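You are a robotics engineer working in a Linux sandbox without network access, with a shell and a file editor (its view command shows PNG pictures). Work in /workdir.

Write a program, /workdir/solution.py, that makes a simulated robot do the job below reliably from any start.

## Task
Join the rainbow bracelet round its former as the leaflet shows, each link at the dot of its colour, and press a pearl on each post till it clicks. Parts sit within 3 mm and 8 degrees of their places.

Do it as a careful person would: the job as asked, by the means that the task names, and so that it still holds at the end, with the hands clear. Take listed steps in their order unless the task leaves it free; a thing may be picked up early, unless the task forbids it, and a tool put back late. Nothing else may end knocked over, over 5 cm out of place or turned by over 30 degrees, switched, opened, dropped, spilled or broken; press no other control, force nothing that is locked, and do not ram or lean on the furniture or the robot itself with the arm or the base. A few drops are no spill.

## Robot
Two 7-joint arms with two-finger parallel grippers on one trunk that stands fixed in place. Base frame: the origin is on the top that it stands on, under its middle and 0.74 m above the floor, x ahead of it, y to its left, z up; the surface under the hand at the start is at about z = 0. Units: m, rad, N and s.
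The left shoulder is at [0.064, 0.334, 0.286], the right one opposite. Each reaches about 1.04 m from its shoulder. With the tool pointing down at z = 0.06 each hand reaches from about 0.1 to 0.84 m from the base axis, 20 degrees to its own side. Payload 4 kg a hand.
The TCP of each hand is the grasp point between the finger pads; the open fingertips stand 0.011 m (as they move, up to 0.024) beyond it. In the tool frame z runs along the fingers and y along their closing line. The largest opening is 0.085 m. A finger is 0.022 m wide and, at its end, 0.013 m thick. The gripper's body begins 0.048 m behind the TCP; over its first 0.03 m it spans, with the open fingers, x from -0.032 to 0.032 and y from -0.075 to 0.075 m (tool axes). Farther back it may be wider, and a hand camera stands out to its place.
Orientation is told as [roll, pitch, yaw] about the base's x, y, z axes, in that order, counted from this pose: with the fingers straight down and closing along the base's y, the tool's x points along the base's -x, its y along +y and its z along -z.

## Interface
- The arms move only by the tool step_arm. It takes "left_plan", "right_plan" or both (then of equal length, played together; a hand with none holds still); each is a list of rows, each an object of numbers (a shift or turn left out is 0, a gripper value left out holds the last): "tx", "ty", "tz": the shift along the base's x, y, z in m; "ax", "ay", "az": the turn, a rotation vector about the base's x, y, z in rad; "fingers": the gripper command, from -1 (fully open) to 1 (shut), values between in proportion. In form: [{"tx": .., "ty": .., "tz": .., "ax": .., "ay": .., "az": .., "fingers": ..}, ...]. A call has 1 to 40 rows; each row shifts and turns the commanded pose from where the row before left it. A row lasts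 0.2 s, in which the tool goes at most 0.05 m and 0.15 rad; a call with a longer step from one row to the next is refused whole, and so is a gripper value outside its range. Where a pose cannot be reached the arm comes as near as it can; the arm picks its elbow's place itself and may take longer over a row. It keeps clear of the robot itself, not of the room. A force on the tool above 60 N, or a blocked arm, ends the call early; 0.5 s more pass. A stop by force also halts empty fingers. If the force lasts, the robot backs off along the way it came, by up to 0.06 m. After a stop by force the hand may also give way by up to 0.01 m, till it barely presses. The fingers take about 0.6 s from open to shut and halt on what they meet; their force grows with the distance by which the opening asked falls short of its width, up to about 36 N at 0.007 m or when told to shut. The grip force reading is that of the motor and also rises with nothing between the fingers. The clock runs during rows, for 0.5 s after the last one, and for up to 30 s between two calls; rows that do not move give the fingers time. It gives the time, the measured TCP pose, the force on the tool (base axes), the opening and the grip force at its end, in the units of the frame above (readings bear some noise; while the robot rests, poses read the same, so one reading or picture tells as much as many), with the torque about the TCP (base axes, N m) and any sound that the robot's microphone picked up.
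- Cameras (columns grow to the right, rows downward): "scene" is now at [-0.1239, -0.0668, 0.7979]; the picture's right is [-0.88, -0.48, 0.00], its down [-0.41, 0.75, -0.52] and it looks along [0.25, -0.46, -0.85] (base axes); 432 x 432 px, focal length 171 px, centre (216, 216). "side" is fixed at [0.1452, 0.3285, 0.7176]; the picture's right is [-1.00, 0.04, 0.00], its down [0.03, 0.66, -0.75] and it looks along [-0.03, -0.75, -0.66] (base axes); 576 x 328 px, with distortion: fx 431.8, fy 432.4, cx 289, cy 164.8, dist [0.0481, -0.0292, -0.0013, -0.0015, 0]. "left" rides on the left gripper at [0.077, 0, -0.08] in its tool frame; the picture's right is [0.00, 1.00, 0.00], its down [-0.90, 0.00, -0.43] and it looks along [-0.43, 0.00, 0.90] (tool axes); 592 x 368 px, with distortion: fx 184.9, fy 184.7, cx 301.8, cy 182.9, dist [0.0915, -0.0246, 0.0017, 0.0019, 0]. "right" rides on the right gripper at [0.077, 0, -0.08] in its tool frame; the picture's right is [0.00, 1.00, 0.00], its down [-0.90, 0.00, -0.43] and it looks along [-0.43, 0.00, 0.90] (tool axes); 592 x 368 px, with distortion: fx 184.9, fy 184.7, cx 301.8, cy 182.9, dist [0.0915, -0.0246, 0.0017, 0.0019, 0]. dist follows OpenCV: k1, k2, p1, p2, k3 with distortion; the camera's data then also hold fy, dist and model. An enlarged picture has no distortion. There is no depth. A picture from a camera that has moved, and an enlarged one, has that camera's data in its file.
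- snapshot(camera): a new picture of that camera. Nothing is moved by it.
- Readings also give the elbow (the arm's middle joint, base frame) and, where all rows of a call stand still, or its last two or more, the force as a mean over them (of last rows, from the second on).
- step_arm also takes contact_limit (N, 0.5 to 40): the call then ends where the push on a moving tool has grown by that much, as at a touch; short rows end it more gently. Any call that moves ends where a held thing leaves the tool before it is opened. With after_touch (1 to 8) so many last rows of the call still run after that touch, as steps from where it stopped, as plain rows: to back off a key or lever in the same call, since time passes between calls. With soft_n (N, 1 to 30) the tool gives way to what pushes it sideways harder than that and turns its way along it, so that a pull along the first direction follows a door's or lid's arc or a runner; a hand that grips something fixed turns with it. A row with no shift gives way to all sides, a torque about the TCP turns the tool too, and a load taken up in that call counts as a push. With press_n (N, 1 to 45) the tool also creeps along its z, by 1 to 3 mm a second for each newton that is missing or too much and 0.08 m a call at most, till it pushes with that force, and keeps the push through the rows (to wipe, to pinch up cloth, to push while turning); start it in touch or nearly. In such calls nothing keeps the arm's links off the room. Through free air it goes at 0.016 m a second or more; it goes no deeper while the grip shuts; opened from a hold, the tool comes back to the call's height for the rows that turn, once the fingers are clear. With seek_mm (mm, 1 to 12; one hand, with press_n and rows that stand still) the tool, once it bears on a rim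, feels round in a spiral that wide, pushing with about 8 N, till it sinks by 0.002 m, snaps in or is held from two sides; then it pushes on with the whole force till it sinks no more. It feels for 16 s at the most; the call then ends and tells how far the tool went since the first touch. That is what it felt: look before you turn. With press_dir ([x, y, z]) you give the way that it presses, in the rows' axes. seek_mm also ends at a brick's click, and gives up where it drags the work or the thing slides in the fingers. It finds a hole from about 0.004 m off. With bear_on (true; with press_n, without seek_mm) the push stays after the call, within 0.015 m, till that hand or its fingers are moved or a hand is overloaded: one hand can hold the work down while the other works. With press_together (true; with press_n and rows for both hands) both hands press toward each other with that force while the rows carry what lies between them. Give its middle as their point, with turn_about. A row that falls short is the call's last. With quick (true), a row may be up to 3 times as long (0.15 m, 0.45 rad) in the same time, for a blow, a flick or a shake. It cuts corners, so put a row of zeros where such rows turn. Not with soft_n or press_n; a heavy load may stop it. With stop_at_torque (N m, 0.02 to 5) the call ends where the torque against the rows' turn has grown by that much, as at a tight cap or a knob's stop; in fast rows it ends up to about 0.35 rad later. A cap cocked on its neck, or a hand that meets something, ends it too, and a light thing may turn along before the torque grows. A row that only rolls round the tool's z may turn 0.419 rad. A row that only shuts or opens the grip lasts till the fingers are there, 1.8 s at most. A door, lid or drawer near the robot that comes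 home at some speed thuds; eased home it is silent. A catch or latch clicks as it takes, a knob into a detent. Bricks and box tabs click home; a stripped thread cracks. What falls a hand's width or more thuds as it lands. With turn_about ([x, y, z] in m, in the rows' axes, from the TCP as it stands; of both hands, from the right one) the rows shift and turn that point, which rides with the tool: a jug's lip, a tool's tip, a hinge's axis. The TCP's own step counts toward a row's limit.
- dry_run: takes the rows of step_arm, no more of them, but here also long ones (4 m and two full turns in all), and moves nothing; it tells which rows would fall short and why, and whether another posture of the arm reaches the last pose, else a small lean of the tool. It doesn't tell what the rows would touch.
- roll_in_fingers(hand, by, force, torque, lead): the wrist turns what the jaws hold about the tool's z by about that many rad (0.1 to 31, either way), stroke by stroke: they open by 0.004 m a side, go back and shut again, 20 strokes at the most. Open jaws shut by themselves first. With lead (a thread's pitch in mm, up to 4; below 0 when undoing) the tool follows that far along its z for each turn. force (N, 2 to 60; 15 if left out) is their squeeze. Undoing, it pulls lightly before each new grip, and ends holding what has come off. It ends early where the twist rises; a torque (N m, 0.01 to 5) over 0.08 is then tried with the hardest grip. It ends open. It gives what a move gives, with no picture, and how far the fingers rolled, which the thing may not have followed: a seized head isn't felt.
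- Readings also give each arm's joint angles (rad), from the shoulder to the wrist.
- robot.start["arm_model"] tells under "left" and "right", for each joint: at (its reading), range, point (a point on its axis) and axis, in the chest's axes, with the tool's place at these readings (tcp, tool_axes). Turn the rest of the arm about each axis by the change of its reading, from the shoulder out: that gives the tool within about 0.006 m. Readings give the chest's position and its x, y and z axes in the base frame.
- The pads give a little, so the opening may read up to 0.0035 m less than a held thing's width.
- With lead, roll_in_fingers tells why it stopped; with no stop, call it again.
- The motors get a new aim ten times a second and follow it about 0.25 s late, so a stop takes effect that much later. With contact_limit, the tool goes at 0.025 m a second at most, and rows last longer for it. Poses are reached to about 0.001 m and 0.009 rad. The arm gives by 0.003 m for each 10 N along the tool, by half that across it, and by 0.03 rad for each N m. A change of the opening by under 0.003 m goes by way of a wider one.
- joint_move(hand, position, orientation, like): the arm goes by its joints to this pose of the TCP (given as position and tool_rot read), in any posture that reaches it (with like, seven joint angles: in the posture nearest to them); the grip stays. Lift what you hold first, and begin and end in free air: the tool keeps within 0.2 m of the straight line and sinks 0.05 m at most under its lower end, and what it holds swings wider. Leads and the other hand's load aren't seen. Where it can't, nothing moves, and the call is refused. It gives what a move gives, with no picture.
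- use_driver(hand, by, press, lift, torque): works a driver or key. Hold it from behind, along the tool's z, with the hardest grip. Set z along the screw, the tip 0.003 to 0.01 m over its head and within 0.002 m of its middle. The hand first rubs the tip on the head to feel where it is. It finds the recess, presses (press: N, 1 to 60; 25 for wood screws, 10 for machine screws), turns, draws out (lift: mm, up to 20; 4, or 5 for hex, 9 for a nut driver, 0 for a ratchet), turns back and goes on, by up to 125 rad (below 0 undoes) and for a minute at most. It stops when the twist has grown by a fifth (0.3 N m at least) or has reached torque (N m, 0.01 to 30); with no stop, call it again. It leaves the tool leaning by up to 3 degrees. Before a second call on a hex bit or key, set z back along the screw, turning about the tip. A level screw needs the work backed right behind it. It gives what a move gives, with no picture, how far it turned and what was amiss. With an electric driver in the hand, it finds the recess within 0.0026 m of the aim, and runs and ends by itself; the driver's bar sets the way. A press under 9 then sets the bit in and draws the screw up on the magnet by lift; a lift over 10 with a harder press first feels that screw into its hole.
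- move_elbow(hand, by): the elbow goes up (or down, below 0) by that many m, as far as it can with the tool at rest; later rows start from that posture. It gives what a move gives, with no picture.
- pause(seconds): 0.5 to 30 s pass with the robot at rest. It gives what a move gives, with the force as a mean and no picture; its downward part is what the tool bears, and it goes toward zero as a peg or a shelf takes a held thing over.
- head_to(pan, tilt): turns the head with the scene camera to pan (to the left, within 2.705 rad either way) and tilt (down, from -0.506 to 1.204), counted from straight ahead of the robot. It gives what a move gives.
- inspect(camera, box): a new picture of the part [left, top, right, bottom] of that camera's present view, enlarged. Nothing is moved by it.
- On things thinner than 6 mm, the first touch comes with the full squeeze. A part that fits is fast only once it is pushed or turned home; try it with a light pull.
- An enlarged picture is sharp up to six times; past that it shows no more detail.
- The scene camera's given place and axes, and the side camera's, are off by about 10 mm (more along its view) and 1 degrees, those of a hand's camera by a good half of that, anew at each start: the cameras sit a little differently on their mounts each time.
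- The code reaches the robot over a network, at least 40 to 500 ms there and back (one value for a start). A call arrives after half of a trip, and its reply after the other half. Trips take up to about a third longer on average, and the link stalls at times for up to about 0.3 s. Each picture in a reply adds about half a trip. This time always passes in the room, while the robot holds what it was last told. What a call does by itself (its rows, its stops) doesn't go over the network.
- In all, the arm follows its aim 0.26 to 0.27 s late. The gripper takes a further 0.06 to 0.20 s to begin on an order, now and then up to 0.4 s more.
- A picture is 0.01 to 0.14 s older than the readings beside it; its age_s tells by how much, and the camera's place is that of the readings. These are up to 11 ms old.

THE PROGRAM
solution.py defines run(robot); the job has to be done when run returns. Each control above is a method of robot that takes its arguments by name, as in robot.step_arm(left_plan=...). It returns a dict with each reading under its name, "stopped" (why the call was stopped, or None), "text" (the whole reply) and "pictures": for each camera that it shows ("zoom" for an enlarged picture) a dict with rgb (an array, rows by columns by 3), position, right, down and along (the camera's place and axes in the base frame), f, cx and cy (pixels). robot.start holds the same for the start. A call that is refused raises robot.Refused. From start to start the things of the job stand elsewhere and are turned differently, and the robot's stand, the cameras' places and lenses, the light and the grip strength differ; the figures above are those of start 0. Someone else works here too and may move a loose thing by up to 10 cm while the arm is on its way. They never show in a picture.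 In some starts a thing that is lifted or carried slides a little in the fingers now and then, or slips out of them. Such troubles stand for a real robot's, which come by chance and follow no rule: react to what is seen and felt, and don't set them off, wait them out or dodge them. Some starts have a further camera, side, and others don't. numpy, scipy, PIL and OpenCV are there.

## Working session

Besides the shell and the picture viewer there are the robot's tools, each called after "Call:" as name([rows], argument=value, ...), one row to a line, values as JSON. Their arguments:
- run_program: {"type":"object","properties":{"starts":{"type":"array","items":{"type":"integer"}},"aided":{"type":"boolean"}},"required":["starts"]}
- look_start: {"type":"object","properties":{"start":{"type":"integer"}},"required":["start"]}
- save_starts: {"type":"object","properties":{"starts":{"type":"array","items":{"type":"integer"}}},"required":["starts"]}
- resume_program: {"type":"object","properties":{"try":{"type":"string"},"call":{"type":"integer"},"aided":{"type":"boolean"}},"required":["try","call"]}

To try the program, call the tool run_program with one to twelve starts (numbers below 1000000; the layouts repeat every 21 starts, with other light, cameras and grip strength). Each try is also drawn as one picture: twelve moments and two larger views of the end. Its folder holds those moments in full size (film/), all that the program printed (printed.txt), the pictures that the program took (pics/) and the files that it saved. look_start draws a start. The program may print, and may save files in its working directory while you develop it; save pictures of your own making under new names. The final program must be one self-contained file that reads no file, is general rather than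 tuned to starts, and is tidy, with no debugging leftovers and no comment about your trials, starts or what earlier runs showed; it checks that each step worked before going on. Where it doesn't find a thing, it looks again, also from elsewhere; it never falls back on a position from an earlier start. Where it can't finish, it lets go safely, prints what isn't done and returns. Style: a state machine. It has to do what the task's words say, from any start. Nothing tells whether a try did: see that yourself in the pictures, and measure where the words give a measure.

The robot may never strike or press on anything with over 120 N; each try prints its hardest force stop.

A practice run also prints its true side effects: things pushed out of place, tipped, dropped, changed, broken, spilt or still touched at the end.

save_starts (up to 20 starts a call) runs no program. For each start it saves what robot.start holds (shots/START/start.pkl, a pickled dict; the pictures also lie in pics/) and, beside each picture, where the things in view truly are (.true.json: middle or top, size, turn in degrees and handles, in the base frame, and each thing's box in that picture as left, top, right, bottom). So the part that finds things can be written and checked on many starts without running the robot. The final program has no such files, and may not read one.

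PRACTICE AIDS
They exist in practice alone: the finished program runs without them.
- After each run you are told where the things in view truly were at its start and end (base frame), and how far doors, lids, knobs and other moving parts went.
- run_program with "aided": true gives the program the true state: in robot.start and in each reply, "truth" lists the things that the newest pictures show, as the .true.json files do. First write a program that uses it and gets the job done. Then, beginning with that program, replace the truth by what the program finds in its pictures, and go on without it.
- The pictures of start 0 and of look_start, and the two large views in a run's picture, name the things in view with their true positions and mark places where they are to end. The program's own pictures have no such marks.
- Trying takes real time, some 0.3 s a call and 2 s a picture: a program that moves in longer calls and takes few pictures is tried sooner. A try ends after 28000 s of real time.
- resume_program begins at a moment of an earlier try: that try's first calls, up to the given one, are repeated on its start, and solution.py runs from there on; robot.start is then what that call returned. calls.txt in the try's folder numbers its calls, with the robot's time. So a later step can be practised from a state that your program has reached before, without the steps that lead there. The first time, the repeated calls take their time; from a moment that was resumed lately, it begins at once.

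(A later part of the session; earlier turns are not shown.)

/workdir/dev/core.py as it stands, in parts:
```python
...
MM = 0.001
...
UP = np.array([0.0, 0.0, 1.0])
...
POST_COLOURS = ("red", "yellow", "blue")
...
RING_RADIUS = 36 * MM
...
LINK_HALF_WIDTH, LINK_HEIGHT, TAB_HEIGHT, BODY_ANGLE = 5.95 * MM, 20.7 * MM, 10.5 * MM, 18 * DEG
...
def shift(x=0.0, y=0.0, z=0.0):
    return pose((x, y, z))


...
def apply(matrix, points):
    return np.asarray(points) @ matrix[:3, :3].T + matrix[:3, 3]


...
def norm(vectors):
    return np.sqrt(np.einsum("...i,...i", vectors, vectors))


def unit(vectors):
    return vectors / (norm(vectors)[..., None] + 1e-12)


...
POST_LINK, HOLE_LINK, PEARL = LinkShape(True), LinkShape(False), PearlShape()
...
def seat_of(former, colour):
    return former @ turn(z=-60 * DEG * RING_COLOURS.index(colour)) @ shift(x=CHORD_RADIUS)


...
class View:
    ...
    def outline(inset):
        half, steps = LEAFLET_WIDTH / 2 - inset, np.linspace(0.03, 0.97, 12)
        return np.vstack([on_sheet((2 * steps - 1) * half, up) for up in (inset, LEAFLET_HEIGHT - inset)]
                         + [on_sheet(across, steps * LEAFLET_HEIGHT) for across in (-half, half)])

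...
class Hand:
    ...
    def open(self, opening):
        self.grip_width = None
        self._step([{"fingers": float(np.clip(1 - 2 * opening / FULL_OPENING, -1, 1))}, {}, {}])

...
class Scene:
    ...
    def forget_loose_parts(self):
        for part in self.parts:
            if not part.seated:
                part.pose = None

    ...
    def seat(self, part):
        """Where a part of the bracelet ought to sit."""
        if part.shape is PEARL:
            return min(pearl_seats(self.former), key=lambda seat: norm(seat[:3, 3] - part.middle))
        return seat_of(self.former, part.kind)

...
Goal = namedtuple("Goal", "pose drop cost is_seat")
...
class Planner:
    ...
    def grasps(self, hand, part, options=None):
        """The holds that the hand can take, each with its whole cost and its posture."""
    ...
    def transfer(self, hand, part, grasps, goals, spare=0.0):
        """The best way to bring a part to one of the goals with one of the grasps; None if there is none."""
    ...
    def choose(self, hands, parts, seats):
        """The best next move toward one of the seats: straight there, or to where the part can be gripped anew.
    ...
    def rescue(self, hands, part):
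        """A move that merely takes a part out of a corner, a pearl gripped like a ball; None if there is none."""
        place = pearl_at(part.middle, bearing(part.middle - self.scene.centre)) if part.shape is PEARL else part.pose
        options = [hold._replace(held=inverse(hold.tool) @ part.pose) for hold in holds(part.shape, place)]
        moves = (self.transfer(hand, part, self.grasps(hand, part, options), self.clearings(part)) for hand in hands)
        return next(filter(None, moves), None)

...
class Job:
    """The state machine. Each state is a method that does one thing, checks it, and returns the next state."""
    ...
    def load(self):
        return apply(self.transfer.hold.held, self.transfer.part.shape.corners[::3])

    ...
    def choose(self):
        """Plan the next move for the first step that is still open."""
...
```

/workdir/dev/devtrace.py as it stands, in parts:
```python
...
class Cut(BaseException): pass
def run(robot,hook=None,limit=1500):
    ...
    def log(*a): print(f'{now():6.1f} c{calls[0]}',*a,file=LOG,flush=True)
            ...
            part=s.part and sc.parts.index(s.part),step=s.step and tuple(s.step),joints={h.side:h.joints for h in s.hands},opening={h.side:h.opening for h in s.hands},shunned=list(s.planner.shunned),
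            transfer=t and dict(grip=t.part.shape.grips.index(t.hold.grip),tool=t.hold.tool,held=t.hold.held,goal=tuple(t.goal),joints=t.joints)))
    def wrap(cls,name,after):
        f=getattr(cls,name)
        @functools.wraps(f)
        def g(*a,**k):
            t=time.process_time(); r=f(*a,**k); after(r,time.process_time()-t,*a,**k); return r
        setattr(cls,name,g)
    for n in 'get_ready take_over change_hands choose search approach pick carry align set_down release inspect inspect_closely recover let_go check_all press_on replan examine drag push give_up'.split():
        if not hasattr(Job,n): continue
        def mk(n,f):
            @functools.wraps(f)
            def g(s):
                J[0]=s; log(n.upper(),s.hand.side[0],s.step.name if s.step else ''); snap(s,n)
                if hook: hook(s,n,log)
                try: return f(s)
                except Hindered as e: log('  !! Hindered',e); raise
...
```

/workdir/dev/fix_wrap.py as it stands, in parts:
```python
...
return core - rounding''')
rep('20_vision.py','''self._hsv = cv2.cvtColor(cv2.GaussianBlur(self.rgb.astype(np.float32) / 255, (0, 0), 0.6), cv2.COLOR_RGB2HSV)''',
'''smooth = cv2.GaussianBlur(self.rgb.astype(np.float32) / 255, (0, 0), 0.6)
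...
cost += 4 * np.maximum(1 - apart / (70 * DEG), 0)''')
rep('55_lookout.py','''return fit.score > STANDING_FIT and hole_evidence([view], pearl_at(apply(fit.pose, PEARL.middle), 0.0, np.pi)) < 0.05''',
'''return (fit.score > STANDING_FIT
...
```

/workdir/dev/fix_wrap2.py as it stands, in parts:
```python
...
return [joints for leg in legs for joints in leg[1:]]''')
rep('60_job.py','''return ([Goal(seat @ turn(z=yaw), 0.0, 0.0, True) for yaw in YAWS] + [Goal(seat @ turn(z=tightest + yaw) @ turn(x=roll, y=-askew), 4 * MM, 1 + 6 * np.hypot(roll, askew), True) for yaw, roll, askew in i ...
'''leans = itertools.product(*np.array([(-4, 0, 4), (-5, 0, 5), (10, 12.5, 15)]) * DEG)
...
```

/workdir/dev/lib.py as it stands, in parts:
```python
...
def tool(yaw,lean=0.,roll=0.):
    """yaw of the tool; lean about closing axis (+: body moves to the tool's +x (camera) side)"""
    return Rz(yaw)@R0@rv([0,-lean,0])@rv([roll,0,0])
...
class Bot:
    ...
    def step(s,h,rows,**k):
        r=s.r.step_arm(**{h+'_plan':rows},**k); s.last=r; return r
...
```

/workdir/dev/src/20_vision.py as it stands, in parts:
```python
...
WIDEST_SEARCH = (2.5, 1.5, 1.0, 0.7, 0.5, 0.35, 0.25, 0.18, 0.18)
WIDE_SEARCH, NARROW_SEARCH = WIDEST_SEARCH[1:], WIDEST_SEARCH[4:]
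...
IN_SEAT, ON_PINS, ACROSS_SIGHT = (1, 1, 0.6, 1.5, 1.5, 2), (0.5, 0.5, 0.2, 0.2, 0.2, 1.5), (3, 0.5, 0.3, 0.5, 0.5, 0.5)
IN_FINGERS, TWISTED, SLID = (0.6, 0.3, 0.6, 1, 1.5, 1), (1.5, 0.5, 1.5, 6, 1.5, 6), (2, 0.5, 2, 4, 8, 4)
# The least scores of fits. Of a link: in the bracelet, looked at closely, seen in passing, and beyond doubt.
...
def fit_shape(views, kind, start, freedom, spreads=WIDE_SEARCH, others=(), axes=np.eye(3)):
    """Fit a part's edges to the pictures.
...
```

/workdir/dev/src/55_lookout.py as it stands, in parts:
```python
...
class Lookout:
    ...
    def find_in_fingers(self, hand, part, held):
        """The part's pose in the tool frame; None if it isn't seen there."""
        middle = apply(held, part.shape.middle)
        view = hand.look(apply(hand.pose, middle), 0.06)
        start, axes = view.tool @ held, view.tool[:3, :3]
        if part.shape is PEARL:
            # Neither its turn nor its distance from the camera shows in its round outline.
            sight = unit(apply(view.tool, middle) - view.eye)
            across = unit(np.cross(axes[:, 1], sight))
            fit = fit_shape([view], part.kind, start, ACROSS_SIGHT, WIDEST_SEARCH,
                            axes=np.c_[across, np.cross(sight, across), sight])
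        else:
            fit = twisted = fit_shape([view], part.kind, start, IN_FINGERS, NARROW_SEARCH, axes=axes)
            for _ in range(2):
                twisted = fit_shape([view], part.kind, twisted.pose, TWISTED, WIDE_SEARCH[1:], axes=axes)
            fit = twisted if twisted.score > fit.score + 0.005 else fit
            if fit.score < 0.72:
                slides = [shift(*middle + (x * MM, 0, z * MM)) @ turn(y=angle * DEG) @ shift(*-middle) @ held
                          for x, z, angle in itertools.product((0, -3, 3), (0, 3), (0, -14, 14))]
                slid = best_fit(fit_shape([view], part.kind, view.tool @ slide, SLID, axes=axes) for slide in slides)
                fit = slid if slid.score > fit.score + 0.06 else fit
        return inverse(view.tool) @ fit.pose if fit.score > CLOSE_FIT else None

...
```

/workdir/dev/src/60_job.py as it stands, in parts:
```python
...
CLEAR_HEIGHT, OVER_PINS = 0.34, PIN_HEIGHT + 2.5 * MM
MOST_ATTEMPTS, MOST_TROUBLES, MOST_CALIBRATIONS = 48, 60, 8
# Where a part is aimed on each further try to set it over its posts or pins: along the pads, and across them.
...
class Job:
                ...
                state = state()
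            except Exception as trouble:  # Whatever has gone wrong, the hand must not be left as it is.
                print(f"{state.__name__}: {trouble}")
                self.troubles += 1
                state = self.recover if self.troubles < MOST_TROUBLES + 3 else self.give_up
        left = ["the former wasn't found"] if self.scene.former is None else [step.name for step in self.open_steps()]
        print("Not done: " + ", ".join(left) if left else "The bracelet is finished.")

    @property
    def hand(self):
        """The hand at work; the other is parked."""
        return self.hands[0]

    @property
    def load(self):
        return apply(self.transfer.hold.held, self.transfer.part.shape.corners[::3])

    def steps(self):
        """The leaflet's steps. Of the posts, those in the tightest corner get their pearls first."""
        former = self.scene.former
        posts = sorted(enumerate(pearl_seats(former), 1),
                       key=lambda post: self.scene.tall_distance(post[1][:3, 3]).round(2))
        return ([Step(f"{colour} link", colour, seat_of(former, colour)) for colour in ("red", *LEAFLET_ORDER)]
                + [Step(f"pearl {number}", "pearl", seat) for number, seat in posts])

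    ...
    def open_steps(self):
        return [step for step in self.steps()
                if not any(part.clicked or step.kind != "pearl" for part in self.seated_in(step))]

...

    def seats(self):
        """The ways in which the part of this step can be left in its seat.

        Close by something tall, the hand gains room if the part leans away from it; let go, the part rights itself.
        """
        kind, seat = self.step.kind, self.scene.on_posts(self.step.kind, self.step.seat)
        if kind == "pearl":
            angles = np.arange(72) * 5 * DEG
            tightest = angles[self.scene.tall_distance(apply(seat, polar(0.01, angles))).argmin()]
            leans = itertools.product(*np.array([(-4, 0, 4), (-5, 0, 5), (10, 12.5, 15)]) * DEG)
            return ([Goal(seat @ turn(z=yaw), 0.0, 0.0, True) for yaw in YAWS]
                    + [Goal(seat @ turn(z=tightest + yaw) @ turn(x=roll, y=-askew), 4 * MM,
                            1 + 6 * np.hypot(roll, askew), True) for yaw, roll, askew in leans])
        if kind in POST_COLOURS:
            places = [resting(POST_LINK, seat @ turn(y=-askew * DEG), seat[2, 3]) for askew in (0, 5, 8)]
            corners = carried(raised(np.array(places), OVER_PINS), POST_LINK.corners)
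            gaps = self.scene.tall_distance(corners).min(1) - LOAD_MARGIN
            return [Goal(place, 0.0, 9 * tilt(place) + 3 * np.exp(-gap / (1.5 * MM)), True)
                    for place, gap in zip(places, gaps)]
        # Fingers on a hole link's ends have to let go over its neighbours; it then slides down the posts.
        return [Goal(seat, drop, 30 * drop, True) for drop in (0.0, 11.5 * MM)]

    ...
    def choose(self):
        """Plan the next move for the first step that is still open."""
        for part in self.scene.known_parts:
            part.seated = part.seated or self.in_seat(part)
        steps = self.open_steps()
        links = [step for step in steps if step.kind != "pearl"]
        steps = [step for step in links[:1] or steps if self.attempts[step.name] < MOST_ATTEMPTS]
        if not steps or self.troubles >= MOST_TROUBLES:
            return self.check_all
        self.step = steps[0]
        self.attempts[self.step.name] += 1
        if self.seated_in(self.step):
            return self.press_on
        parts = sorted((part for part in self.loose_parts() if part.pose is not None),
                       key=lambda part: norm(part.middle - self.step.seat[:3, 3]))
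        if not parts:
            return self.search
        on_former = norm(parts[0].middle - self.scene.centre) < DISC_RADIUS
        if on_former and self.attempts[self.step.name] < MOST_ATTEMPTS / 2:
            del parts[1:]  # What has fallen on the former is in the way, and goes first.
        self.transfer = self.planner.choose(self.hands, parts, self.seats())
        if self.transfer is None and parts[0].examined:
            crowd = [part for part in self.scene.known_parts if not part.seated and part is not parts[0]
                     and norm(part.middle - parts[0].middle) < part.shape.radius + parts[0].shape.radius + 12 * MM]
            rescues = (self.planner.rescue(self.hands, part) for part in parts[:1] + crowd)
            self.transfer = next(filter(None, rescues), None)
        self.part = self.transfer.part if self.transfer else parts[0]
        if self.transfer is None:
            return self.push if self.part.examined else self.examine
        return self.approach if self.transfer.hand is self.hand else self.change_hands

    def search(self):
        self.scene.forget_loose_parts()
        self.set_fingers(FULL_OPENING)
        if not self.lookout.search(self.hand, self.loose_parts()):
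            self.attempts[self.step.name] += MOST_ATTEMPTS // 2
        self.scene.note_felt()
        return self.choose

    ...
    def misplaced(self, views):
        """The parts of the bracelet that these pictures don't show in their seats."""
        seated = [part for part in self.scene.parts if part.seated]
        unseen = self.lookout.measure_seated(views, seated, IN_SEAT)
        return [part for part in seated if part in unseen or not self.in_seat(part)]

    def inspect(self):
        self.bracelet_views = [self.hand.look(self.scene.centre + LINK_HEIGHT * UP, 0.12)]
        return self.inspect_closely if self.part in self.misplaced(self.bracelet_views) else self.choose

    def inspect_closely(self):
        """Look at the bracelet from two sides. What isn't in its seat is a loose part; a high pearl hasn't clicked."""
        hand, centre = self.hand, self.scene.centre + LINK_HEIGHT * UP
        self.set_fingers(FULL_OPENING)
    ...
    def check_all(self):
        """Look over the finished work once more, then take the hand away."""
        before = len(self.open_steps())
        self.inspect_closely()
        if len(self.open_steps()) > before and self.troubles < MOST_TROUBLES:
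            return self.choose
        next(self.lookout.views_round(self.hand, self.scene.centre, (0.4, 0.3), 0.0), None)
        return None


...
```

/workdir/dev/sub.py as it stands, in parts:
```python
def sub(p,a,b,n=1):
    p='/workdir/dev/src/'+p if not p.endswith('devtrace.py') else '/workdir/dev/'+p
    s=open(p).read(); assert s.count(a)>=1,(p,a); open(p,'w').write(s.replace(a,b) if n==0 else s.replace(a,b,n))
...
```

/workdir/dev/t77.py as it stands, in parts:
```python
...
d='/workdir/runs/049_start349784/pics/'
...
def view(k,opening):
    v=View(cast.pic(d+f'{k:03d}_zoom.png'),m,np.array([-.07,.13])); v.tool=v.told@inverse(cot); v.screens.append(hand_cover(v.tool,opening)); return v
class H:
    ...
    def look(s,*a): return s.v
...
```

```bash
cd /workdir/dev; python3 - <<'E'
from sub import *
sub('20_vision.py','''IN_FINGERS, TWISTED, SLID = (0.6, 0.3, 0.6, 1, 1.5, 1), (1.5, 0.5, 1.5, 6, 1.5, 6), (2, 0.5, 2, 4, 8, 4)''',
'''IN_FINGERS, TWISTED, SLID = (0.6, 0.3, 0.6, 1, 1.5, 1), (1.5, 0.5, 0.3, 6, 1.5, 6), (2, 0.5, 2, 4, 8, 4)''')
sub('55_lookout.py','''        start, axes = view.tool @ held, view.tool[:3, :3]
        if part.shape is PEARL:
            # Neither its turn nor its distance from the camera shows in its round outline.
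            sight = unit(apply(view.tool, middle) - view.eye)
            across = unit(np.cross(axes[:, 1], sight))
            fit = fit_shape([view], part.kind, start, ACROSS_SIGHT, WIDEST_SEARCH,
                            axes=np.c_[across, np.cross(sight, across), sight])
        else:
''','''        start, axes = view.tool @ held, view.tool[:3, :3]
        # The part's distance from the camera hardly shows in its outline, so it is left nearly as it was.
        sight = unit(apply(view.tool, middle) - view.eye)
        across = unit(np.cross(axes[:, 1], sight))
        sight_axes = np.c_[across, np.cross(sight, across), sight]
        if part.shape is PEARL:
            fit = fit_shape([view], part.kind, start, ACROSS_SIGHT, WIDEST_SEARCH, axes=sight_axes)
        else:
''')
sub('55_lookout.py','TWISTED, WIDE_SEARCH[1:], axes=axes)','TWISTED, WIDE_SEARCH[1:], axes=sight_axes)')
sub('55_lookout.py','twisted.score > fit.score + 0.005','twisted.score > fit.score + 0.01')
sub('60_job.py','MOST_ATTEMPTS, MOST_TROUBLES, MOST_CALIBRATIONS = 48, 60, 8','MOST_ATTEMPTS, MOST_TROUBLES, MOST_CALIBRATIONS, MOST_SECONDS = 48, 60, 8, 3000')
sub('60_job.py','''    def steps(self):
''','''    @property
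    def may_go_on(self):
        return self.troubles < MOST_TROUBLES and self.hand.readings["time"] - self.robot.start["time"] < MOST_SECONDS

    def steps(self):
''')
sub('60_job.py','''    def seats(self):
''','''    def covers(self):
        """The hole links that lie over the seat of this step, if it is that of a post link."""
        return [link for link in self.scene.known_parts if self.step.kind in POST_COLOURS and link.shape is HOLE_LINK
                and norm((link.middle - self.step.seat[:3, 3])[:2]) < RING_RADIUS + 6 * MM]

    def is_pinned(self, part):
        """Whether it is a link that a pearl holds in the bracelet."""
        return part.shape is not PEARL and any(pearl.seated and norm((pearl.middle - part.middle)[:2]) < 25 * MM
                                               for pearl in self.scene.pearls)

    def seats(self):
''')
sub('60_job.py','''        if not steps or self.troubles >= MOST_TROUBLES:
''','''        if not steps or not self.may_go_on:
''')
sub('60_job.py','''        if not parts:
            return self.search
''','''        if not parts:
            return self.search
        if any(self.is_pinned(part) for part in parts + self.covers()):
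            self.attempts[self.step.name] += MOST_ATTEMPTS // 6
            return self.search  # It can't be moved by itself; all that can be done is to look again.
        if self.covers():
            return self.uncover
''')
sub('60_job.py','''    def search(self):
        self.scene.forget_loose_parts()
''','''    def uncover(self):
        """Plan to lay a hole link aside, since the post link that belongs under it is out of its seat."""
        self.part = self.covers()[0]
        self.part.seated, self.transfer = False, self.planner.rescue(self.hands, self.part)
        if self.transfer is None:
            return self.push if self.part.examined else self.examine
        return self.approach if self.transfer.hand is self.hand else self.change_hands

    def search(self):
        self.scene.forget_loose_parts()
''')
sub('60_job.py','''    def inspect(self):
        self.bracelet_views = [self.hand.look(self.scene.centre + LINK_HEIGHT * UP, 0.12)]
        return self.inspect_closely if self.part in self.misplaced(self.bracelet_views) else self.choose
''','''    def inspect(self):
        """Check the part that was just set. Till the pearls are on, a link may also have knocked its neighbours."""
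        self.bracelet_views = [self.hand.look(self.scene.centre + LINK_HEIGHT * UP, 0.12)]
        doubtful = self.misplaced(self.bracelet_views)
        in_doubt = self.part in doubtful if self.part.shape is PEARL else doubtful or self.trial
        return self.inspect_closely if in_doubt else self.choose
''')
sub('60_job.py','''        if len(self.open_steps()) > before and self.troubles < MOST_TROUBLES:''','''        if len(self.open_steps()) > before and self.may_go_on:''')
E
sed -i "s/drag push give_up'/drag push give_up uncover'/" devtrace.py; cd ..; python3 dev/build.py; cd dev; python3 t77.py | grep -v red; python3 - <<'E'
import glob,re,collections
c=collections.Counter()
for f in sorted(glob.glob('/workdir/runs/0[3-5]*_start*/log.txt')):
    if int(f.split('/')[-2][:3])<34: continue
    L=open(f).read().splitlines()
    for i,l in enumerate(L[:-2]):
        m=re.search(r' INSPECT \w (\w+) link',l)
        if m and ' ring ' in L[i+1]:
            r=re.findall(r'(\w\w)(\??) (-?[\d.]+)/(-?[\d.]+)',L[i+1]); bad=[a+q for a,q,x,z in r if q or float(x)>=3 or float(z)>=2.1]
            c[m[1],bool(bad)]+=1
            if bad: c[m[1],tuple(bad)]+=1
print(sorted(c.items(),key=str))
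E
```

```text
held0 (-3.5 3.6 34.4 | -170.1 0.0 -90.0)
121 moved [-0.5  0.4  0.6] [ 0.2 -0.2 -1.8] [np.float64(0.75), np.float64(0.76), np.float64(0.75)] tool (409.7 77.8 93.4 | -179.8 -10.0 30.6)
    holes-seat [[-0.5, -0.9, 45.3], [0.2, -2.1, 45.3]]
127 moved [-0.7  0.4  0.8] [ 0.1 -0.4 -1.8] [np.float64(0.78), np.float64(0.78), np.float64(0.75)] tool (411.3 78.7 96.6 | -176.9 -11.8 27.2)
    holes-seat [[1.5, 1.1, 48.8], [1.3, 1.5, 47.8]]
133 moved [-1.   0.5  1.2] [-0.6 -0.9 -1.8] [np.float64(0.76), np.float64(0.76), np.float64(0.76)] tool (410.7 78.7 96.8 | -176.2 -12.1 26.6)
    holes-seat [[0.8, 1.0, 48.4], [0.4, 1.7, 47.5]]
138 moved [-0.9  0.7  1.1] [-1.5 -0.8 -2.2] [np.float64(0.78), np.float64(0.74), np.float64(0.74)] tool (412.6 78.8 96.0 | -175.5 -12.0 27.5)
    holes-seat [[2.5, 1.7, 47.8], [2.5, 1.7, 46.8]]
144 moved [-1.   0.7  1.1] [-1.7 -1.  -2.3] [np.float64(0.77), np.float64(0.76), np.float64(0.76)] tool (409.5 77.2 95.6 | -175.5 -12.1 27.9)
    holes-seat [[-0.7, 0.1, 47.3], [-0.6, -0.2, 46.4]]
[(746, 460, 3), (746, 460, 3), (746, 460, 3), (746, 460, 3)]
[(('blue', ('re?',)), 1), (('blue', False), 61), (('blue', True), 1), (('green', ('re?', 'or?')), 7), (('green', ('re?',)), 21), (('green', False), 30), (('green', True), 28), (('orange', False), 59), (('purple', False), 55), (('yellow', ('re?',)), 8), (('yellow', False), 54), (('yellow', True), 8)]
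```

```bash
cd /workdir; cat > dev/ex7.py <<'E'
"""practice experiment: a post link is set beside its pins without the program knowing"""
import sys,os; sys.path.insert(0,'/workdir/dev')
import core, devtrace
from core import *
def run(robot,limit=800):
    n=int(os.getcwd().split('start')[-1]); victim='red' if n%3 else 'yellow'; phase=[0]; choose=Job.choose
    def meddling(s):
        L=s.scene.links; v=L[victim]; seat=seat_of(s.scene.former,victim)
        if phase[0]==0 and L['blue'].seated and L['yellow'].seated:
            goal=Goal(shift(*9.5*MM*unit((seat[:3,3]-s.scene.centre)*[1,1,0]))@seat,0.0,0.0,False)
            t=s.planner.transfer(s.hand,v,s.planner.grasps(s.hand,v),[goal]); phase[0]=2
            if t: v.seated=False; s.transfer,s.part=t,v; phase[0]=1; print('meddle',victim); return s.approach
        elif phase[0]==1:
            v.pose,v.seated,v.stopovers=seat,True,0; phase[0]=2; s.bracelet_views=[]
        elif phase[0]==2 and sum(p.seated for p in s.scene.pearls): raise devtrace.Cut
        return choose(s)
    meddling.__name__='choose'; Job.choose=meddling
    devtrace.run(robot,limit=limit)
E
cat > solution.py <<'E'
import sys; sys.path.insert(0,'/workdir/dev')
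import ex7
def run(robot): ex7.run(robot)
E
```

```text
(no output)
```

Call:
run_program(starts=[349784,211,213,214,215,227])

```text
start 349784: the program ran to its end; ended at 613 s after 291 calls; force stops 0; side effects: none; picture: runs/051_start349784/film.png
truly, at the start (base frame, m): bracelet link middle [0.457, 0.209, 0.011], turned 178.0 degrees; bracelet link middle [0.315, -0.125, 0.015], turned -179.0 degrees; bracelet link middle [0.401, -0.165, 0.011], turned 24.0 degrees; bracelet link middle [0.406, 0.191, 0.015], turned -137.0 degrees; bracelet link middle [0.423, 0.285, 0.011], turned -145.0 degrees; pearl cap middle [0.317, -0.039, 0.011], turned 91.0 degrees; pearl cap middle [0.316, 0.011, 0.011], turned 91.0 degrees; pearl cap middle [0.315, 0.061, 0.011], turned 91.0 degrees; pearl cap middle [0.314, 0.111, 0.011], turned 91.0 degrees; pearl cap middle [0.313, 0.161, 0.011], turned 91.0 degrees; pearl cap middle [0.312, 0.211, 0.011], turned 91.0 degrees; rainbow bracelet leaflet middle [0.169, -0.023, 0.133], turned 89.0 degrees; starter link middle [0.396, 0.05, 0.027], turned -180.0 degrees; felt pearl pad middle [0.315, 0.086, 0.003], turned 91.0 degrees
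truly, at the end (base frame, m): bracelet link middle [0.414, 0.079, 0.023], turned 120.0 degrees; bracelet link middle [0.447, 0.079, 0.027], turned 60.0 degrees; bracelet link middle [0.464, 0.05, 0.023], turned -1.0 degrees; bracelet link middle [0.446, 0.021, 0.027], turned -60.0 degrees; bracelet link middle [0.413, 0.021, 0.023], turned -121.0 degrees; pearl cap middle [0.317, -0.039, 0.011], turned 91.0 degrees; pearl cap middle [0.399, 0.032, 0.039], turned 32.0 degrees; pearl cap middle [0.315, 0.061, 0.011], turned 91.0 degrees; pearl cap middle [0.314, 0.111, 0.011], turned 91.0 degrees; pearl cap middle [0.313, 0.161, 0.011], turned 91.0 degrees; pearl cap middle [0.312, 0.211, 0.011], turned 91.0 degrees; starter link middle [0.397, 0.05, 0.027], turned 180.0 degrees; felt pearl pad middle [0.315, 0.086, 0.003], turned 91.0 degrees; rainbow bracelet leaflet middle [0.169, -0.023, 0.133], turned 89.0 degrees; sealed paste pot middle [0.0, 0.55, 0.042], turned 90.0 degrees; masking tape roll middle [-0.02, 0.45, 0.012], turned 90.0 degrees
meddle red
the red part isn't in its seat
CUT at limit

start 211: the program ran to its end; ended at 696 s after 361 calls; force stops 0; side effects: none; picture: runs/051_start211/film.png
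truly, at the start (base frame, m): bracelet link middle [0.169, -0.389, 0.011], turned 9.0 degrees; bracelet link middle [0.074, -0.12, 0.015], turned 90.0 degrees; bracelet link middle [0.035, -0.235, 0.011], turned -132.0 degrees; bracelet link middle [0.251, -0.315, 0.015], turned 83.0 degrees; bracelet link middle [0.261, -0.399, 0.011], turned 50.0 degrees; pearl cap middle [0.189, -0.136, 0.011], turned -42.0 degrees; pearl cap middle [0.226, -0.169, 0.011], turned -42.0 degrees; pearl cap middle [0.263, -0.202, 0.011], turned -42.0 degrees; pearl cap middle [0.301, -0.236, 0.011], turned -42.0 degrees; pearl cap middle [0.338, -0.269, 0.011], turned -42.0 degrees; rainbow bracelet leaflet middle [0.312, 0.043, 0.133], turned -31.0 degrees; felt pearl pad middle [0.245, -0.186, 0.003], turned -42.0 degrees; starter link middle [0.179, -0.245, 0.027], turned 45.0 degrees; masking tape roll middle [0.757, -0.233, 0.012], turned -45.0 degrees
truly, at the end (base frame, m): bracelet link middle [0.188, -0.277, 0.023], turned -15.0 degrees; bracelet link middle [0.165, -0.301, 0.027], turned -75.0 degrees; bracelet link middle [0.132, -0.292, 0.023], turned -134.0 degrees; bracelet link middle [0.123, -0.26, 0.027], turned 165.0 degrees; bracelet link middle [0.147, -0.236, 0.023], turned 105.0 degrees; pearl cap middle [0.151, -0.103, 0.011], turned -42.0 degrees; pearl cap middle [0.189, -0.136, 0.011], turned -42.0 degrees; pearl cap middle [0.121, -0.278, 0.039], turned 29.0 degrees; pearl cap middle [0.263, -0.202, 0.011], turned -42.0 degrees; pearl cap middle [0.301, -0.236, 0.011], turned -42.0 degrees; pearl cap middle [0.338, -0.269, 0.011], turned -42.0 degrees; starter link middle [0.179, -0.245, 0.027], turned 45.0 degrees; felt pearl pad middle [0.245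, -0.186, 0.003], turned -42.0 degrees; rainbow bracelet leaflet middle [0.312, 0.043, 0.133], turned -31.0 degrees
meddle red
the red part isn't in its seat
CUT at limit

start 213: the program ran to its end; ended at 800 s after 400 calls; force stops 0; side effects: none; picture: runs/051_start213/film.png
truly, at the start (base frame, m): bracelet link middle [0.212, -0.408, 0.011], turned 15.0 degrees; bracelet link middle [0.119, -0.146, 0.015], turned 66.0 degrees; bracelet link middle [0.043, -0.14, 0.011], turned -118.0 degrees; bracelet link middle [0.306, -0.4, 0.015], turned 73.0 degrees; bracelet link middle [0.251, -0.506, 0.011], turned 85.0 degrees; pearl cap middle [0.14, -0.048, 0.011], turned -49.0 degrees; pearl cap middle [0.173, -0.085, 0.011], turned -49.0 degrees; pearl cap middle [0.206, -0.123, 0.011], turned -49.0 degrees; pearl cap middle [0.239, -0.16, 0.011], turned -49.0 degrees; pearl cap middle [0.272, -0.198, 0.011], turned -49.0 degrees; pearl cap middle [0.305, -0.235, 0.011], turned -49.0 degrees; rainbow bracelet leaflet middle [0.428, -0.115, 0.133], turned -42.0 degrees; masking tape roll middle [0.757, -0.233, 0.012], turned -45.0 degrees; felt pearl pad middle [0.223, -0.142, 0.003], turned -49.0 degrees
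truly, at the end (base frame, m): bracelet link middle [0.188, -0.278, 0.023], turned -14.0 degrees; bracelet link middle [0.164, -0.301, 0.027], turned -75.0 degrees; bracelet link middle [0.132, -0.292, 0.023], turned -136.0 degrees; bracelet link middle [0.123, -0.26, 0.027], turned 166.0 degrees; bracelet link middle [0.147, -0.236, 0.023], turned 105.0 degrees; pearl cap middle [0.239, -0.16, 0.011], turned -49.0 degrees; pearl cap middle [0.146, -0.304, 0.039], turned -3.0 degrees; pearl cap middle [0.305, -0.235, 0.011], turned -49.0 degrees; starter link middle [0.179, -0.245, 0.027], turned 44.0 degrees; felt pearl pad middle [0.223, -0.142, 0.003], turned -49.0 degrees; rainbow bracelet leaflet middle [0.428, -0.115, 0.133], turned -42.0 degrees
meddle yellow
the yellow part isn't in its seat
CUT at limit

start 214: the program ran to its end; ended at 803 s after 375 calls; force stops 0; side effects: none; picture: runs/051_start214/film.png
truly, at the start (base frame, m): bracelet link middle [0.186, -0.41, 0.011], turned 17.0 degrees; bracelet link middle [0.1, -0.078, 0.015], turned 50.0 degrees; bracelet link middle [0.038, -0.086, 0.011], turned -148.0 degrees; bracelet link middle [0.236, -0.35, 0.015], turned 85.0 degrees; bracelet link middle [0.272, -0.482, 0.011], turned 57.0 degrees; pearl cap middle [0.201, -0.157, 0.011], turned -49.0 degrees; pearl cap middle [0.233, -0.195, 0.011], turned -49.0 degrees; pearl cap middle [0.266, -0.232, 0.011], turned -49.0 degrees; pearl cap middle [0.299, -0.27, 0.011], turned -49.0 degrees; pearl cap middle [0.331, -0.308, 0.011], turned -49.0 degrees; pearl cap middle [0.364, -0.346, 0.011], turned -49.0 degrees; rainbow bracelet leaflet middle [0.328, 0.002, 0.133], turned -51.0 degrees; felt pearl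 pad middle [0.282, -0.251, 0.003], turned -49.0 degrees
truly, at the end (base frame, m): bracelet link middle [0.277, -0.409, 0.011], turned -75.0 degrees; bracelet link middle [0.164, -0.301, 0.027], turned -75.0 degrees; bracelet link middle [0.038, -0.086, 0.011], turned -148.0 degrees; bracelet link middle [0.123, -0.26, 0.027], turned 165.0 degrees; bracelet link middle [0.272, -0.482, 0.011], turned 57.0 degrees; pearl cap middle [0.201, -0.157, 0.011], turned -49.0 degrees; pearl cap middle [0.233, -0.195, 0.011], turned -49.0 degrees; pearl cap middle [0.266, -0.232, 0.011], turned -49.0 degrees; pearl cap middle [0.299, -0.27, 0.011], turned -49.0 degrees; pearl cap middle [0.331, -0.308, 0.011], turned -49.0 degrees; pearl cap middle [0.364, -0.346, 0.011], turned -49.0 degrees; starter link middle [0.19, -0.239, 0.027], turned 46.0 degrees; felt pearl pad middle [0.282, -0.251, 0.003], turned -49.0 degrees; rainbow bracelet leaflet middle [0.328, 0.002, 0.133], turned -51.0 degrees
meddle red
the red part isn't in its seat
CUT at limit

start 215: the program ran to its end; ended at 586 s after 301 calls; force stops 0; side effects: none; picture: runs/051_start215/film.png
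truly, at the start (base frame, m): bracelet link middle [0.159, -0.392, 0.011], turned 13.0 degrees; bracelet link middle [0.015, -0.136, 0.015], turned 51.0 degrees; bracelet link middle [0.02, -0.219, 0.011], turned -134.0 degrees; bracelet link middle [0.334, -0.333, 0.015], turned 73.0 degrees; bracelet link middle [0.306, -0.415, 0.011], turned 87.0 degrees; pearl cap middle [0.204, -0.115, 0.011], turned -39.0 degrees; pearl cap middle [0.243, -0.147, 0.011], turned -39.0 degrees; pearl cap middle [0.282, -0.178, 0.011], turned -39.0 degrees; pearl cap middle [0.321, -0.21, 0.011], turned -39.0 degrees; pearl cap middle [0.359, -0.241, 0.011], turned -39.0 degrees; pearl cap middle [0.398, -0.273, 0.011], turned -39.0 degrees; rainbow bracelet leaflet middle [0.324, 0.041, 0.133], turned -41.0 degrees; felt pearl pad middle [0.301, -0.194, 0.003], turned -39.0 degrees
truly, at the end (base frame, m): bracelet link middle [0.188, -0.278, 0.023], turned -15.0 degrees; bracelet link middle [0.164, -0.301, 0.027], turned -76.0 degrees; bracelet link middle [0.132, -0.293, 0.023], turned -134.0 degrees; bracelet link middle [0.123, -0.26, 0.027], turned 165.0 degrees; bracelet link middle [0.147, -0.237, 0.023], turned 106.0 degrees; pearl cap middle [0.204, -0.115, 0.011], turned -39.0 degrees; pearl cap middle [0.121, -0.278, 0.039], turned 35.0 degrees; pearl cap middle [0.282, -0.178, 0.011], turned -39.0 degrees; pearl cap middle [0.321, -0.21, 0.011], turned -39.0 degrees; pearl cap middle [0.359, -0.241, 0.011], turned -39.0 degrees; pearl cap middle [0.398, -0.273, 0.011], turned -39.0 degrees; starter link middle [0.179, -0.245, 0.027], turned 45.0 degrees; felt pearl pad middle [0.301, -0.194, 0.003], turned -39.0 degrees; rainbow bracelet leaflet middle [0.324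, 0.041, 0.133], turned -41.0 degrees
meddle red
pick: the fingers did not close on the orange part as planned
the red part isn't in its seat
CUT at limit

start 227: the program ran to its end; ended at 558 s after 312 calls; force stops 0; side effects: none; picture: runs/051_start227/film.png
truly, at the start (base frame, m): bracelet link middle [0.27, -0.406, 0.011], turned -6.0 degrees; bracelet link middle [0.131, -0.154, 0.015], turned 45.0 degrees; bracelet link middle [0.07, -0.17, 0.011], turned -119.0 degrees; bracelet link middle [0.26, -0.323, 0.015], turned 53.0 degrees; bracelet link middle [0.386, -0.408, 0.011], turned 52.0 degrees; pearl cap middle [0.103, -0.032, 0.011], turned -40.0 degrees; pearl cap middle [0.141, -0.064, 0.011], turned -40.0 degrees; pearl cap middle [0.18, -0.097, 0.011], turned -40.0 degrees; pearl cap middle [0.218, -0.129, 0.011], turned -40.0 degrees; pearl cap middle [0.256, -0.161, 0.011], turned -40.0 degrees; pearl cap middle [0.294, -0.194, 0.011], turned -40.0 degrees; rainbow bracelet leaflet middle [0.43, -0.056, 0.133], turned -33.0 degrees; starter link middle [0.179, -0.245, 0.027], turned 45.0 degrees
truly, at the end (base frame, m): bracelet link middle [0.188, -0.277, 0.023], turned -16.0 degrees; bracelet link middle [0.164, -0.301, 0.027], turned -76.0 degrees; bracelet link middle [0.132, -0.292, 0.023], turned -135.0 degrees; bracelet link middle [0.123, -0.26, 0.027], turned 164.0 degrees; bracelet link middle [0.147, -0.236, 0.023], turned 104.0 degrees; pearl cap middle [0.103, -0.032, 0.011], turned -40.0 degrees; pearl cap middle [0.141, -0.064, 0.011], turned -40.0 degrees; pearl cap middle [0.18, -0.097, 0.011], turned -40.0 degrees; pearl cap middle [0.218, -0.129, 0.011], turned -40.0 degrees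; pearl cap middle [0.121, -0.278, 0.039], turned 33.0 degrees; pearl cap middle [0.294, -0.194, 0.011], turned -40.0 degrees; starter link middle [0.18, -0.245, 0.027], turned 45.0 degrees; felt pearl pad middle [0.199, -0.113, 0.003], turned -40.0 degrees; rainbow bracelet leaflet middle [0.43, -0.056, 0.133], turned -33.0 degrees
meddle red
the red part isn't in its seat
CUT at limit
```

```bash
cd /workdir; grep -vE "feel|in fingers|gripped|identify" runs/051_start214/log.txt | sed -n '/APPROACH . orange/,$p' | cut -c1-170 | head -90
```

```text
 555.6 c259 APPROACH r orange link
 564.0 c264   again (183.2 -411.1 -0.1 | 0.1 -0.2 16.5) was (184.0 -410.4 0.9 | 0.5 -0.3 16.8) v87 [0.91]
 564.0 c264 PICK r orange link
 571.5 c267 CARRY r orange link
 575.1 c269 ALIGN r orange link
 576.4 c272   ring re? 0.0/0.0 ye 0.4/0.0 bl 0.2/-0.1 [89] 0.12 0.80 0.62 0.2s
 576.4 c272 SET_DOWN r orange link
 581.6 c273 RELEASE r orange link
 585.6 c275 INSPECT r orange link
 586.8 c277   ring re? 0.0/0.0 or 1.0/0.1 ye 0.6/0.0 bl 0.4/-0.1 [90] 0.19 0.84 0.83 0.76 0.2s
 586.8 c277 INSPECT_CLOSELY r orange link
 607.0 c286   ring re? 0.0/0.0 or 0.8/0.3 ye 0.6/-0.1 bl 0.3/-0.3 [91, 92] 0.29 0.86 0.78 0.69 0.4s
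 607.0 c286 CHOOSE r orange link
 607.0 c286 SEARCH r red link
 673.4 c320   examine red [ 191. -239.   23.] (189.1 -240.6 12.6 | -0.1 -0.3 46.1) tilt 0 best 0.71 v107 [] 13.1s
 673.4 c320 CHOOSE r red link
 673.4 c320 UNCOVER r red link
 673.4 c320 APPROACH r red link
 699.7 c325   again (187.2 -276.3 12.8 | 0.2 0.3 -17.1) was (186.9 -276.6 12.6 | 0.5 0.7 -17.1) v108 [0.65]
 699.7 c325 PICK r red link
 707.5 c328 CARRY r red link
 712.5 c330 ALIGN r red link
 713.8 c332 SET_DOWN r red link
 719.7 c333 RELEASE r red link
 724.0 c335 EXAMINE r red link
 745.9 c346   examine orange [ 277. -409.   11.] None tilt False best 0.3 v112 [] 9.2s
 745.9 c346 SEARCH r red link
 802.5 c376 END
```

```bash
cd /workdir; for s in 349784 211 213 215 227; do echo == $s; grep -E "UNCOVER|INSPECT_CLOSELY|SEARCH|RELEASE|!!|PUSH|DRAG|LET_GO" runs/051_start$s/log.txt | awk '{printf "%d:%s/%s ",$1,substr($3,1,9),substr($5,1,2)}'; echo; done; grep -l BUG runs/051*/log.txt
```

```text
== 349784
51:SEARCH/bl 161:RELEASE/bl 201:RELEASE/ye 235:RELEASE/ye 271:RELEASE/or 276:INSPECT_C/or 289:SEARCH/re 346:UNCOVER/re 388:RELEASE/re 456:RELEASE/re 494:RELEASE/or 531:RELEASE/gr 568:RELEASE/pu 607:RELEASE/pe 
== 211
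49:SEARCH/bl 95:RELEASE/bl 144:RELEASE/ye 170:RELEASE/ye 297:RELEASE/or 302:INSPECT_C/or 320:SEARCH/re 383:UNCOVER/re 426:RELEASE/re 489:RELEASE/re 537:RELEASE/or 542:INSPECT_C/or 588:RELEASE/gr 593:INSPECT_C/gr 639:RELEASE/pu 644:INSPECT_C/pu 691:RELEASE/pe 
== 213
46:SEARCH/bl 160:RELEASE/bl 223:RELEASE/ye 247:RELEASE/ye 277:RELEASE/or 282:INSPECT_C/or 296:SEARCH/ye 518:UNCOVER/ye 555:RELEASE/ye 607:RELEASE/ye 612:INSPECT_C/ye 649:RELEASE/or 723:RELEASE/gr 760:RELEASE/pu 796:RELEASE/pe 
== 215
48:SEARCH/bl 164:RELEASE/bl 224:RELEASE/ye 262:RELEASE/ye 267:INSPECT_C/ye 304:RELEASE/ye 323:!!/th 327:INSPECT_C/or 342:SEARCH/re 432:RELEASE/re 467:RELEASE/or 500:RELEASE/gr 504:INSPECT_C/gr 543:RELEASE/pu 580:RELEASE/pe 
== 227
45:SEARCH/bl 101:RELEASE/bl 154:RELEASE/ye 178:RELEASE/ye 212:RELEASE/or 217:INSPECT_C/or 227:SEARCH/re 266:UNCOVER/re 305:RELEASE/re 359:RELEASE/re 386:RELEASE/or 415:RELEASE/gr 522:RELEASE/pu 553:RELEASE/pe 
```

```bash
cd /workdir; grep -vE "feel|in fingers|gripped|identify" runs/051_start214/log.txt | sed '/APPROACH . orange/,$d' | cut -c1-150 | tail -52; cd dev; python3 - <<'E'
import pickle,cv2,numpy as np
D=pickle.load(open('/workdir/runs/051_start214/data.pkl','rb'))
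T=[]
for k in (108,109,110,111,112):
    im=cv2.imdecode(D['views'][k]['png'],1)[:,:,::-1]; h,w=im.shape[:2]; im=np.ascontiguousarray(im[:,(w-h)//2:(w+h)//2]); T.append(cv2.resize(im,(270,270)))
cv2.imwrite('/workdir/my/a.png',np.hstack(T))
print([(f['views'],round(f['score'],2)) for f in D['fits'] if 110 in f['views']][:30])
E
```

```text
 260.1 c124 CARRY l blue link
 266.6 c126 ALIGN l blue link
 267.8 c128   redirect 1 False
 267.8 c128 REPLAN l blue link
 267.8 c128   redirect 3 True seat tilt 5 drop 0.0 cost 2.3
 267.8 c128 CARRY l blue link
 270.8 c129 ALIGN l blue link
 272.0 c131 SET_DOWN l blue link
 279.3 c132 RELEASE l blue link
 283.9 c134 INSPECT l blue link
 285.1 c136   ring re 0.2/0.0 bl 0.4/-0.0 [50] 0.73 0.76 0.1s
 285.1 c136 INSPECT_CLOSELY l blue link
 301.9 c144   ring re 0.3/0.0 bl 0.3/0.2 [51, 52] 0.71 0.74 0.2s
 301.9 c144 CHOOSE l blue link
 301.9 c144   plan left STAGE (176.0 -89.0 0.3 | 0.0 0.0 120.0) w14 tilt 0 lean -20 drop 0 cost 2.60 1.5s
 301.9 c144 APPROACH l yellow link
 316.1 c149   again (98.5 -79.8 0.2 | -0.1 -0.2 49.4) was (99.5 -79.4 0.2 | -0.3 -0.4 49.4) v53 [0.84]
 316.1 c149 PICK l yellow link
 323.9 c152 CARRY l yellow link
 326.6 c153 ALIGN l yellow link
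 327.9 c155 SET_DOWN l yellow link
 333.8 c156 RELEASE l yellow link
 338.0 c158 CHOOSE l yellow link
 338.0 c158   plan left seat w14 tilt 0 lean 20 drop 0 cost 1.84 0.3s
 338.0 c158 APPROACH l yellow link
 347.0 c163   again (176.8 -89.0 0.2 | 0.1 0.0 120.0) was (176.0 -89.0 0.3 | 0.0 0.0 120.0) v55 [0.82]
 347.0 c163 PICK l yellow link
 355.1 c166 CARRY l yellow link
 364.8 c169 ALIGN l yellow link
 366.1 c171 SET_DOWN l yellow link
 372.1 c172 RELEASE l yellow link
 376.4 c174 INSPECT l yellow link
 377.7 c176   ring re 0.2/0.0 ye 0.4/-0.0 bl 0.3/-0.2 [57] 0.70 0.78 0.63 0.2s
 377.7 c176 CHOOSE l yellow link
 377.7 c176 APPROACH l yellow link
 384.3 c180   again (177.8 -247.0 12.3 | 0.3 -0.0 44.9) was (177.9 -247.1 12.6 | 0.0 0.1 44.9) v58 [0.72]
 384.3 c180 PICK l yellow link
 392.2 c183 CARRY l yellow link
 393.2 c184 ALIGN l yellow link
 394.5 c186 SET_DOWN l yellow link
 400.6 c187 RELEASE l yellow link
 404.6 c189 CHOOSE l yellow link
 404.6 c189 SEARCH l orange link
 466.3 c227   examine orange [ 186. -412.   10.] (183.4 -410.9 0.9 | 0.5 -0.3 16.8) tilt 1 best 0.78 v79  [] 10.2s
 466.3 c227 CHOOSE l orange link
 466.3 c227   plan right seat w48 tilt 0 lean 50 drop 12 cost 2.05 0.3s
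 466.3 c227 CHANGE_HANDS l orange link
 495.5 c234 TAKE_OVER r orange link
 549.8 c256     STRAYED [0.87 0.03 0.   1.92 0.05 1.45 0.16] [-0.19  0.01 -0.2  -0.    0.01  0.   -0.01]
 555.6 c259   calibrated [ 2.5 -3.5 -7.3 -8.9 -7.1 -0.4] (156.6 -268.6 12.5 | 0.0 0.0 44.8) 0.15
 555.6 c259 CHOOSE r orange link
 555.6 c259   plan right seat w48 tilt 0 lean 50 drop 12 cost 1.89 0.2s
[([110, 111, 112], np.float64(0.16)), ([110, 111, 112], np.float64(0.18)), ([110, 111, 112], np.float64(0.15)), ([110, 111, 112], np.float64(0.13)), ([110, 111, 112], np.float64(0.07)), ([110, 111, 112], np.float64(0.21)), ([110, 111, 112], np.float64(0.12)), ([110, 111, 112], np.float64(0.3)), ([110, 111, 112], np.float64(0.3)), ([110, 111, 112], np.float64(0.11)), ([110, 111, 112], np.float64(0.11)), ([110, 111, 112], np.float64(0.12)), ([110, 111, 112], np.float64(0.06)), ([110, 111, 112], np.float64(0.15)), ([110, 111, 112], np.float64(0.1)), ([110, 111, 112], np.float64(0.25)), ([110, 111, 112], np.float64(0.25)), ([110, 111, 112], np.float64(0.3)), ([110, 111, 112], np.float64(0.3)), ([110, 111, 112], np.float64(0.25)), ([110, 111, 112], np.float64(0.14)), ([110, 111, 112], np.float64(0.16)), ([110, 111, 112], np.float64(0.14)), ([110, 111, 112], np.float64(0.14)), ([110, 111, 112], np.float64(0.24)), ([110, 111, 112], np.float64(0.16)), ([110, 111, 112], np.float64(0.14)), ([110, 111, 112], np.float64(0.21)), ([110, 111, 112], np.float64(0.21)), ([110, 111, 112], np.float64(0.15))]
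```

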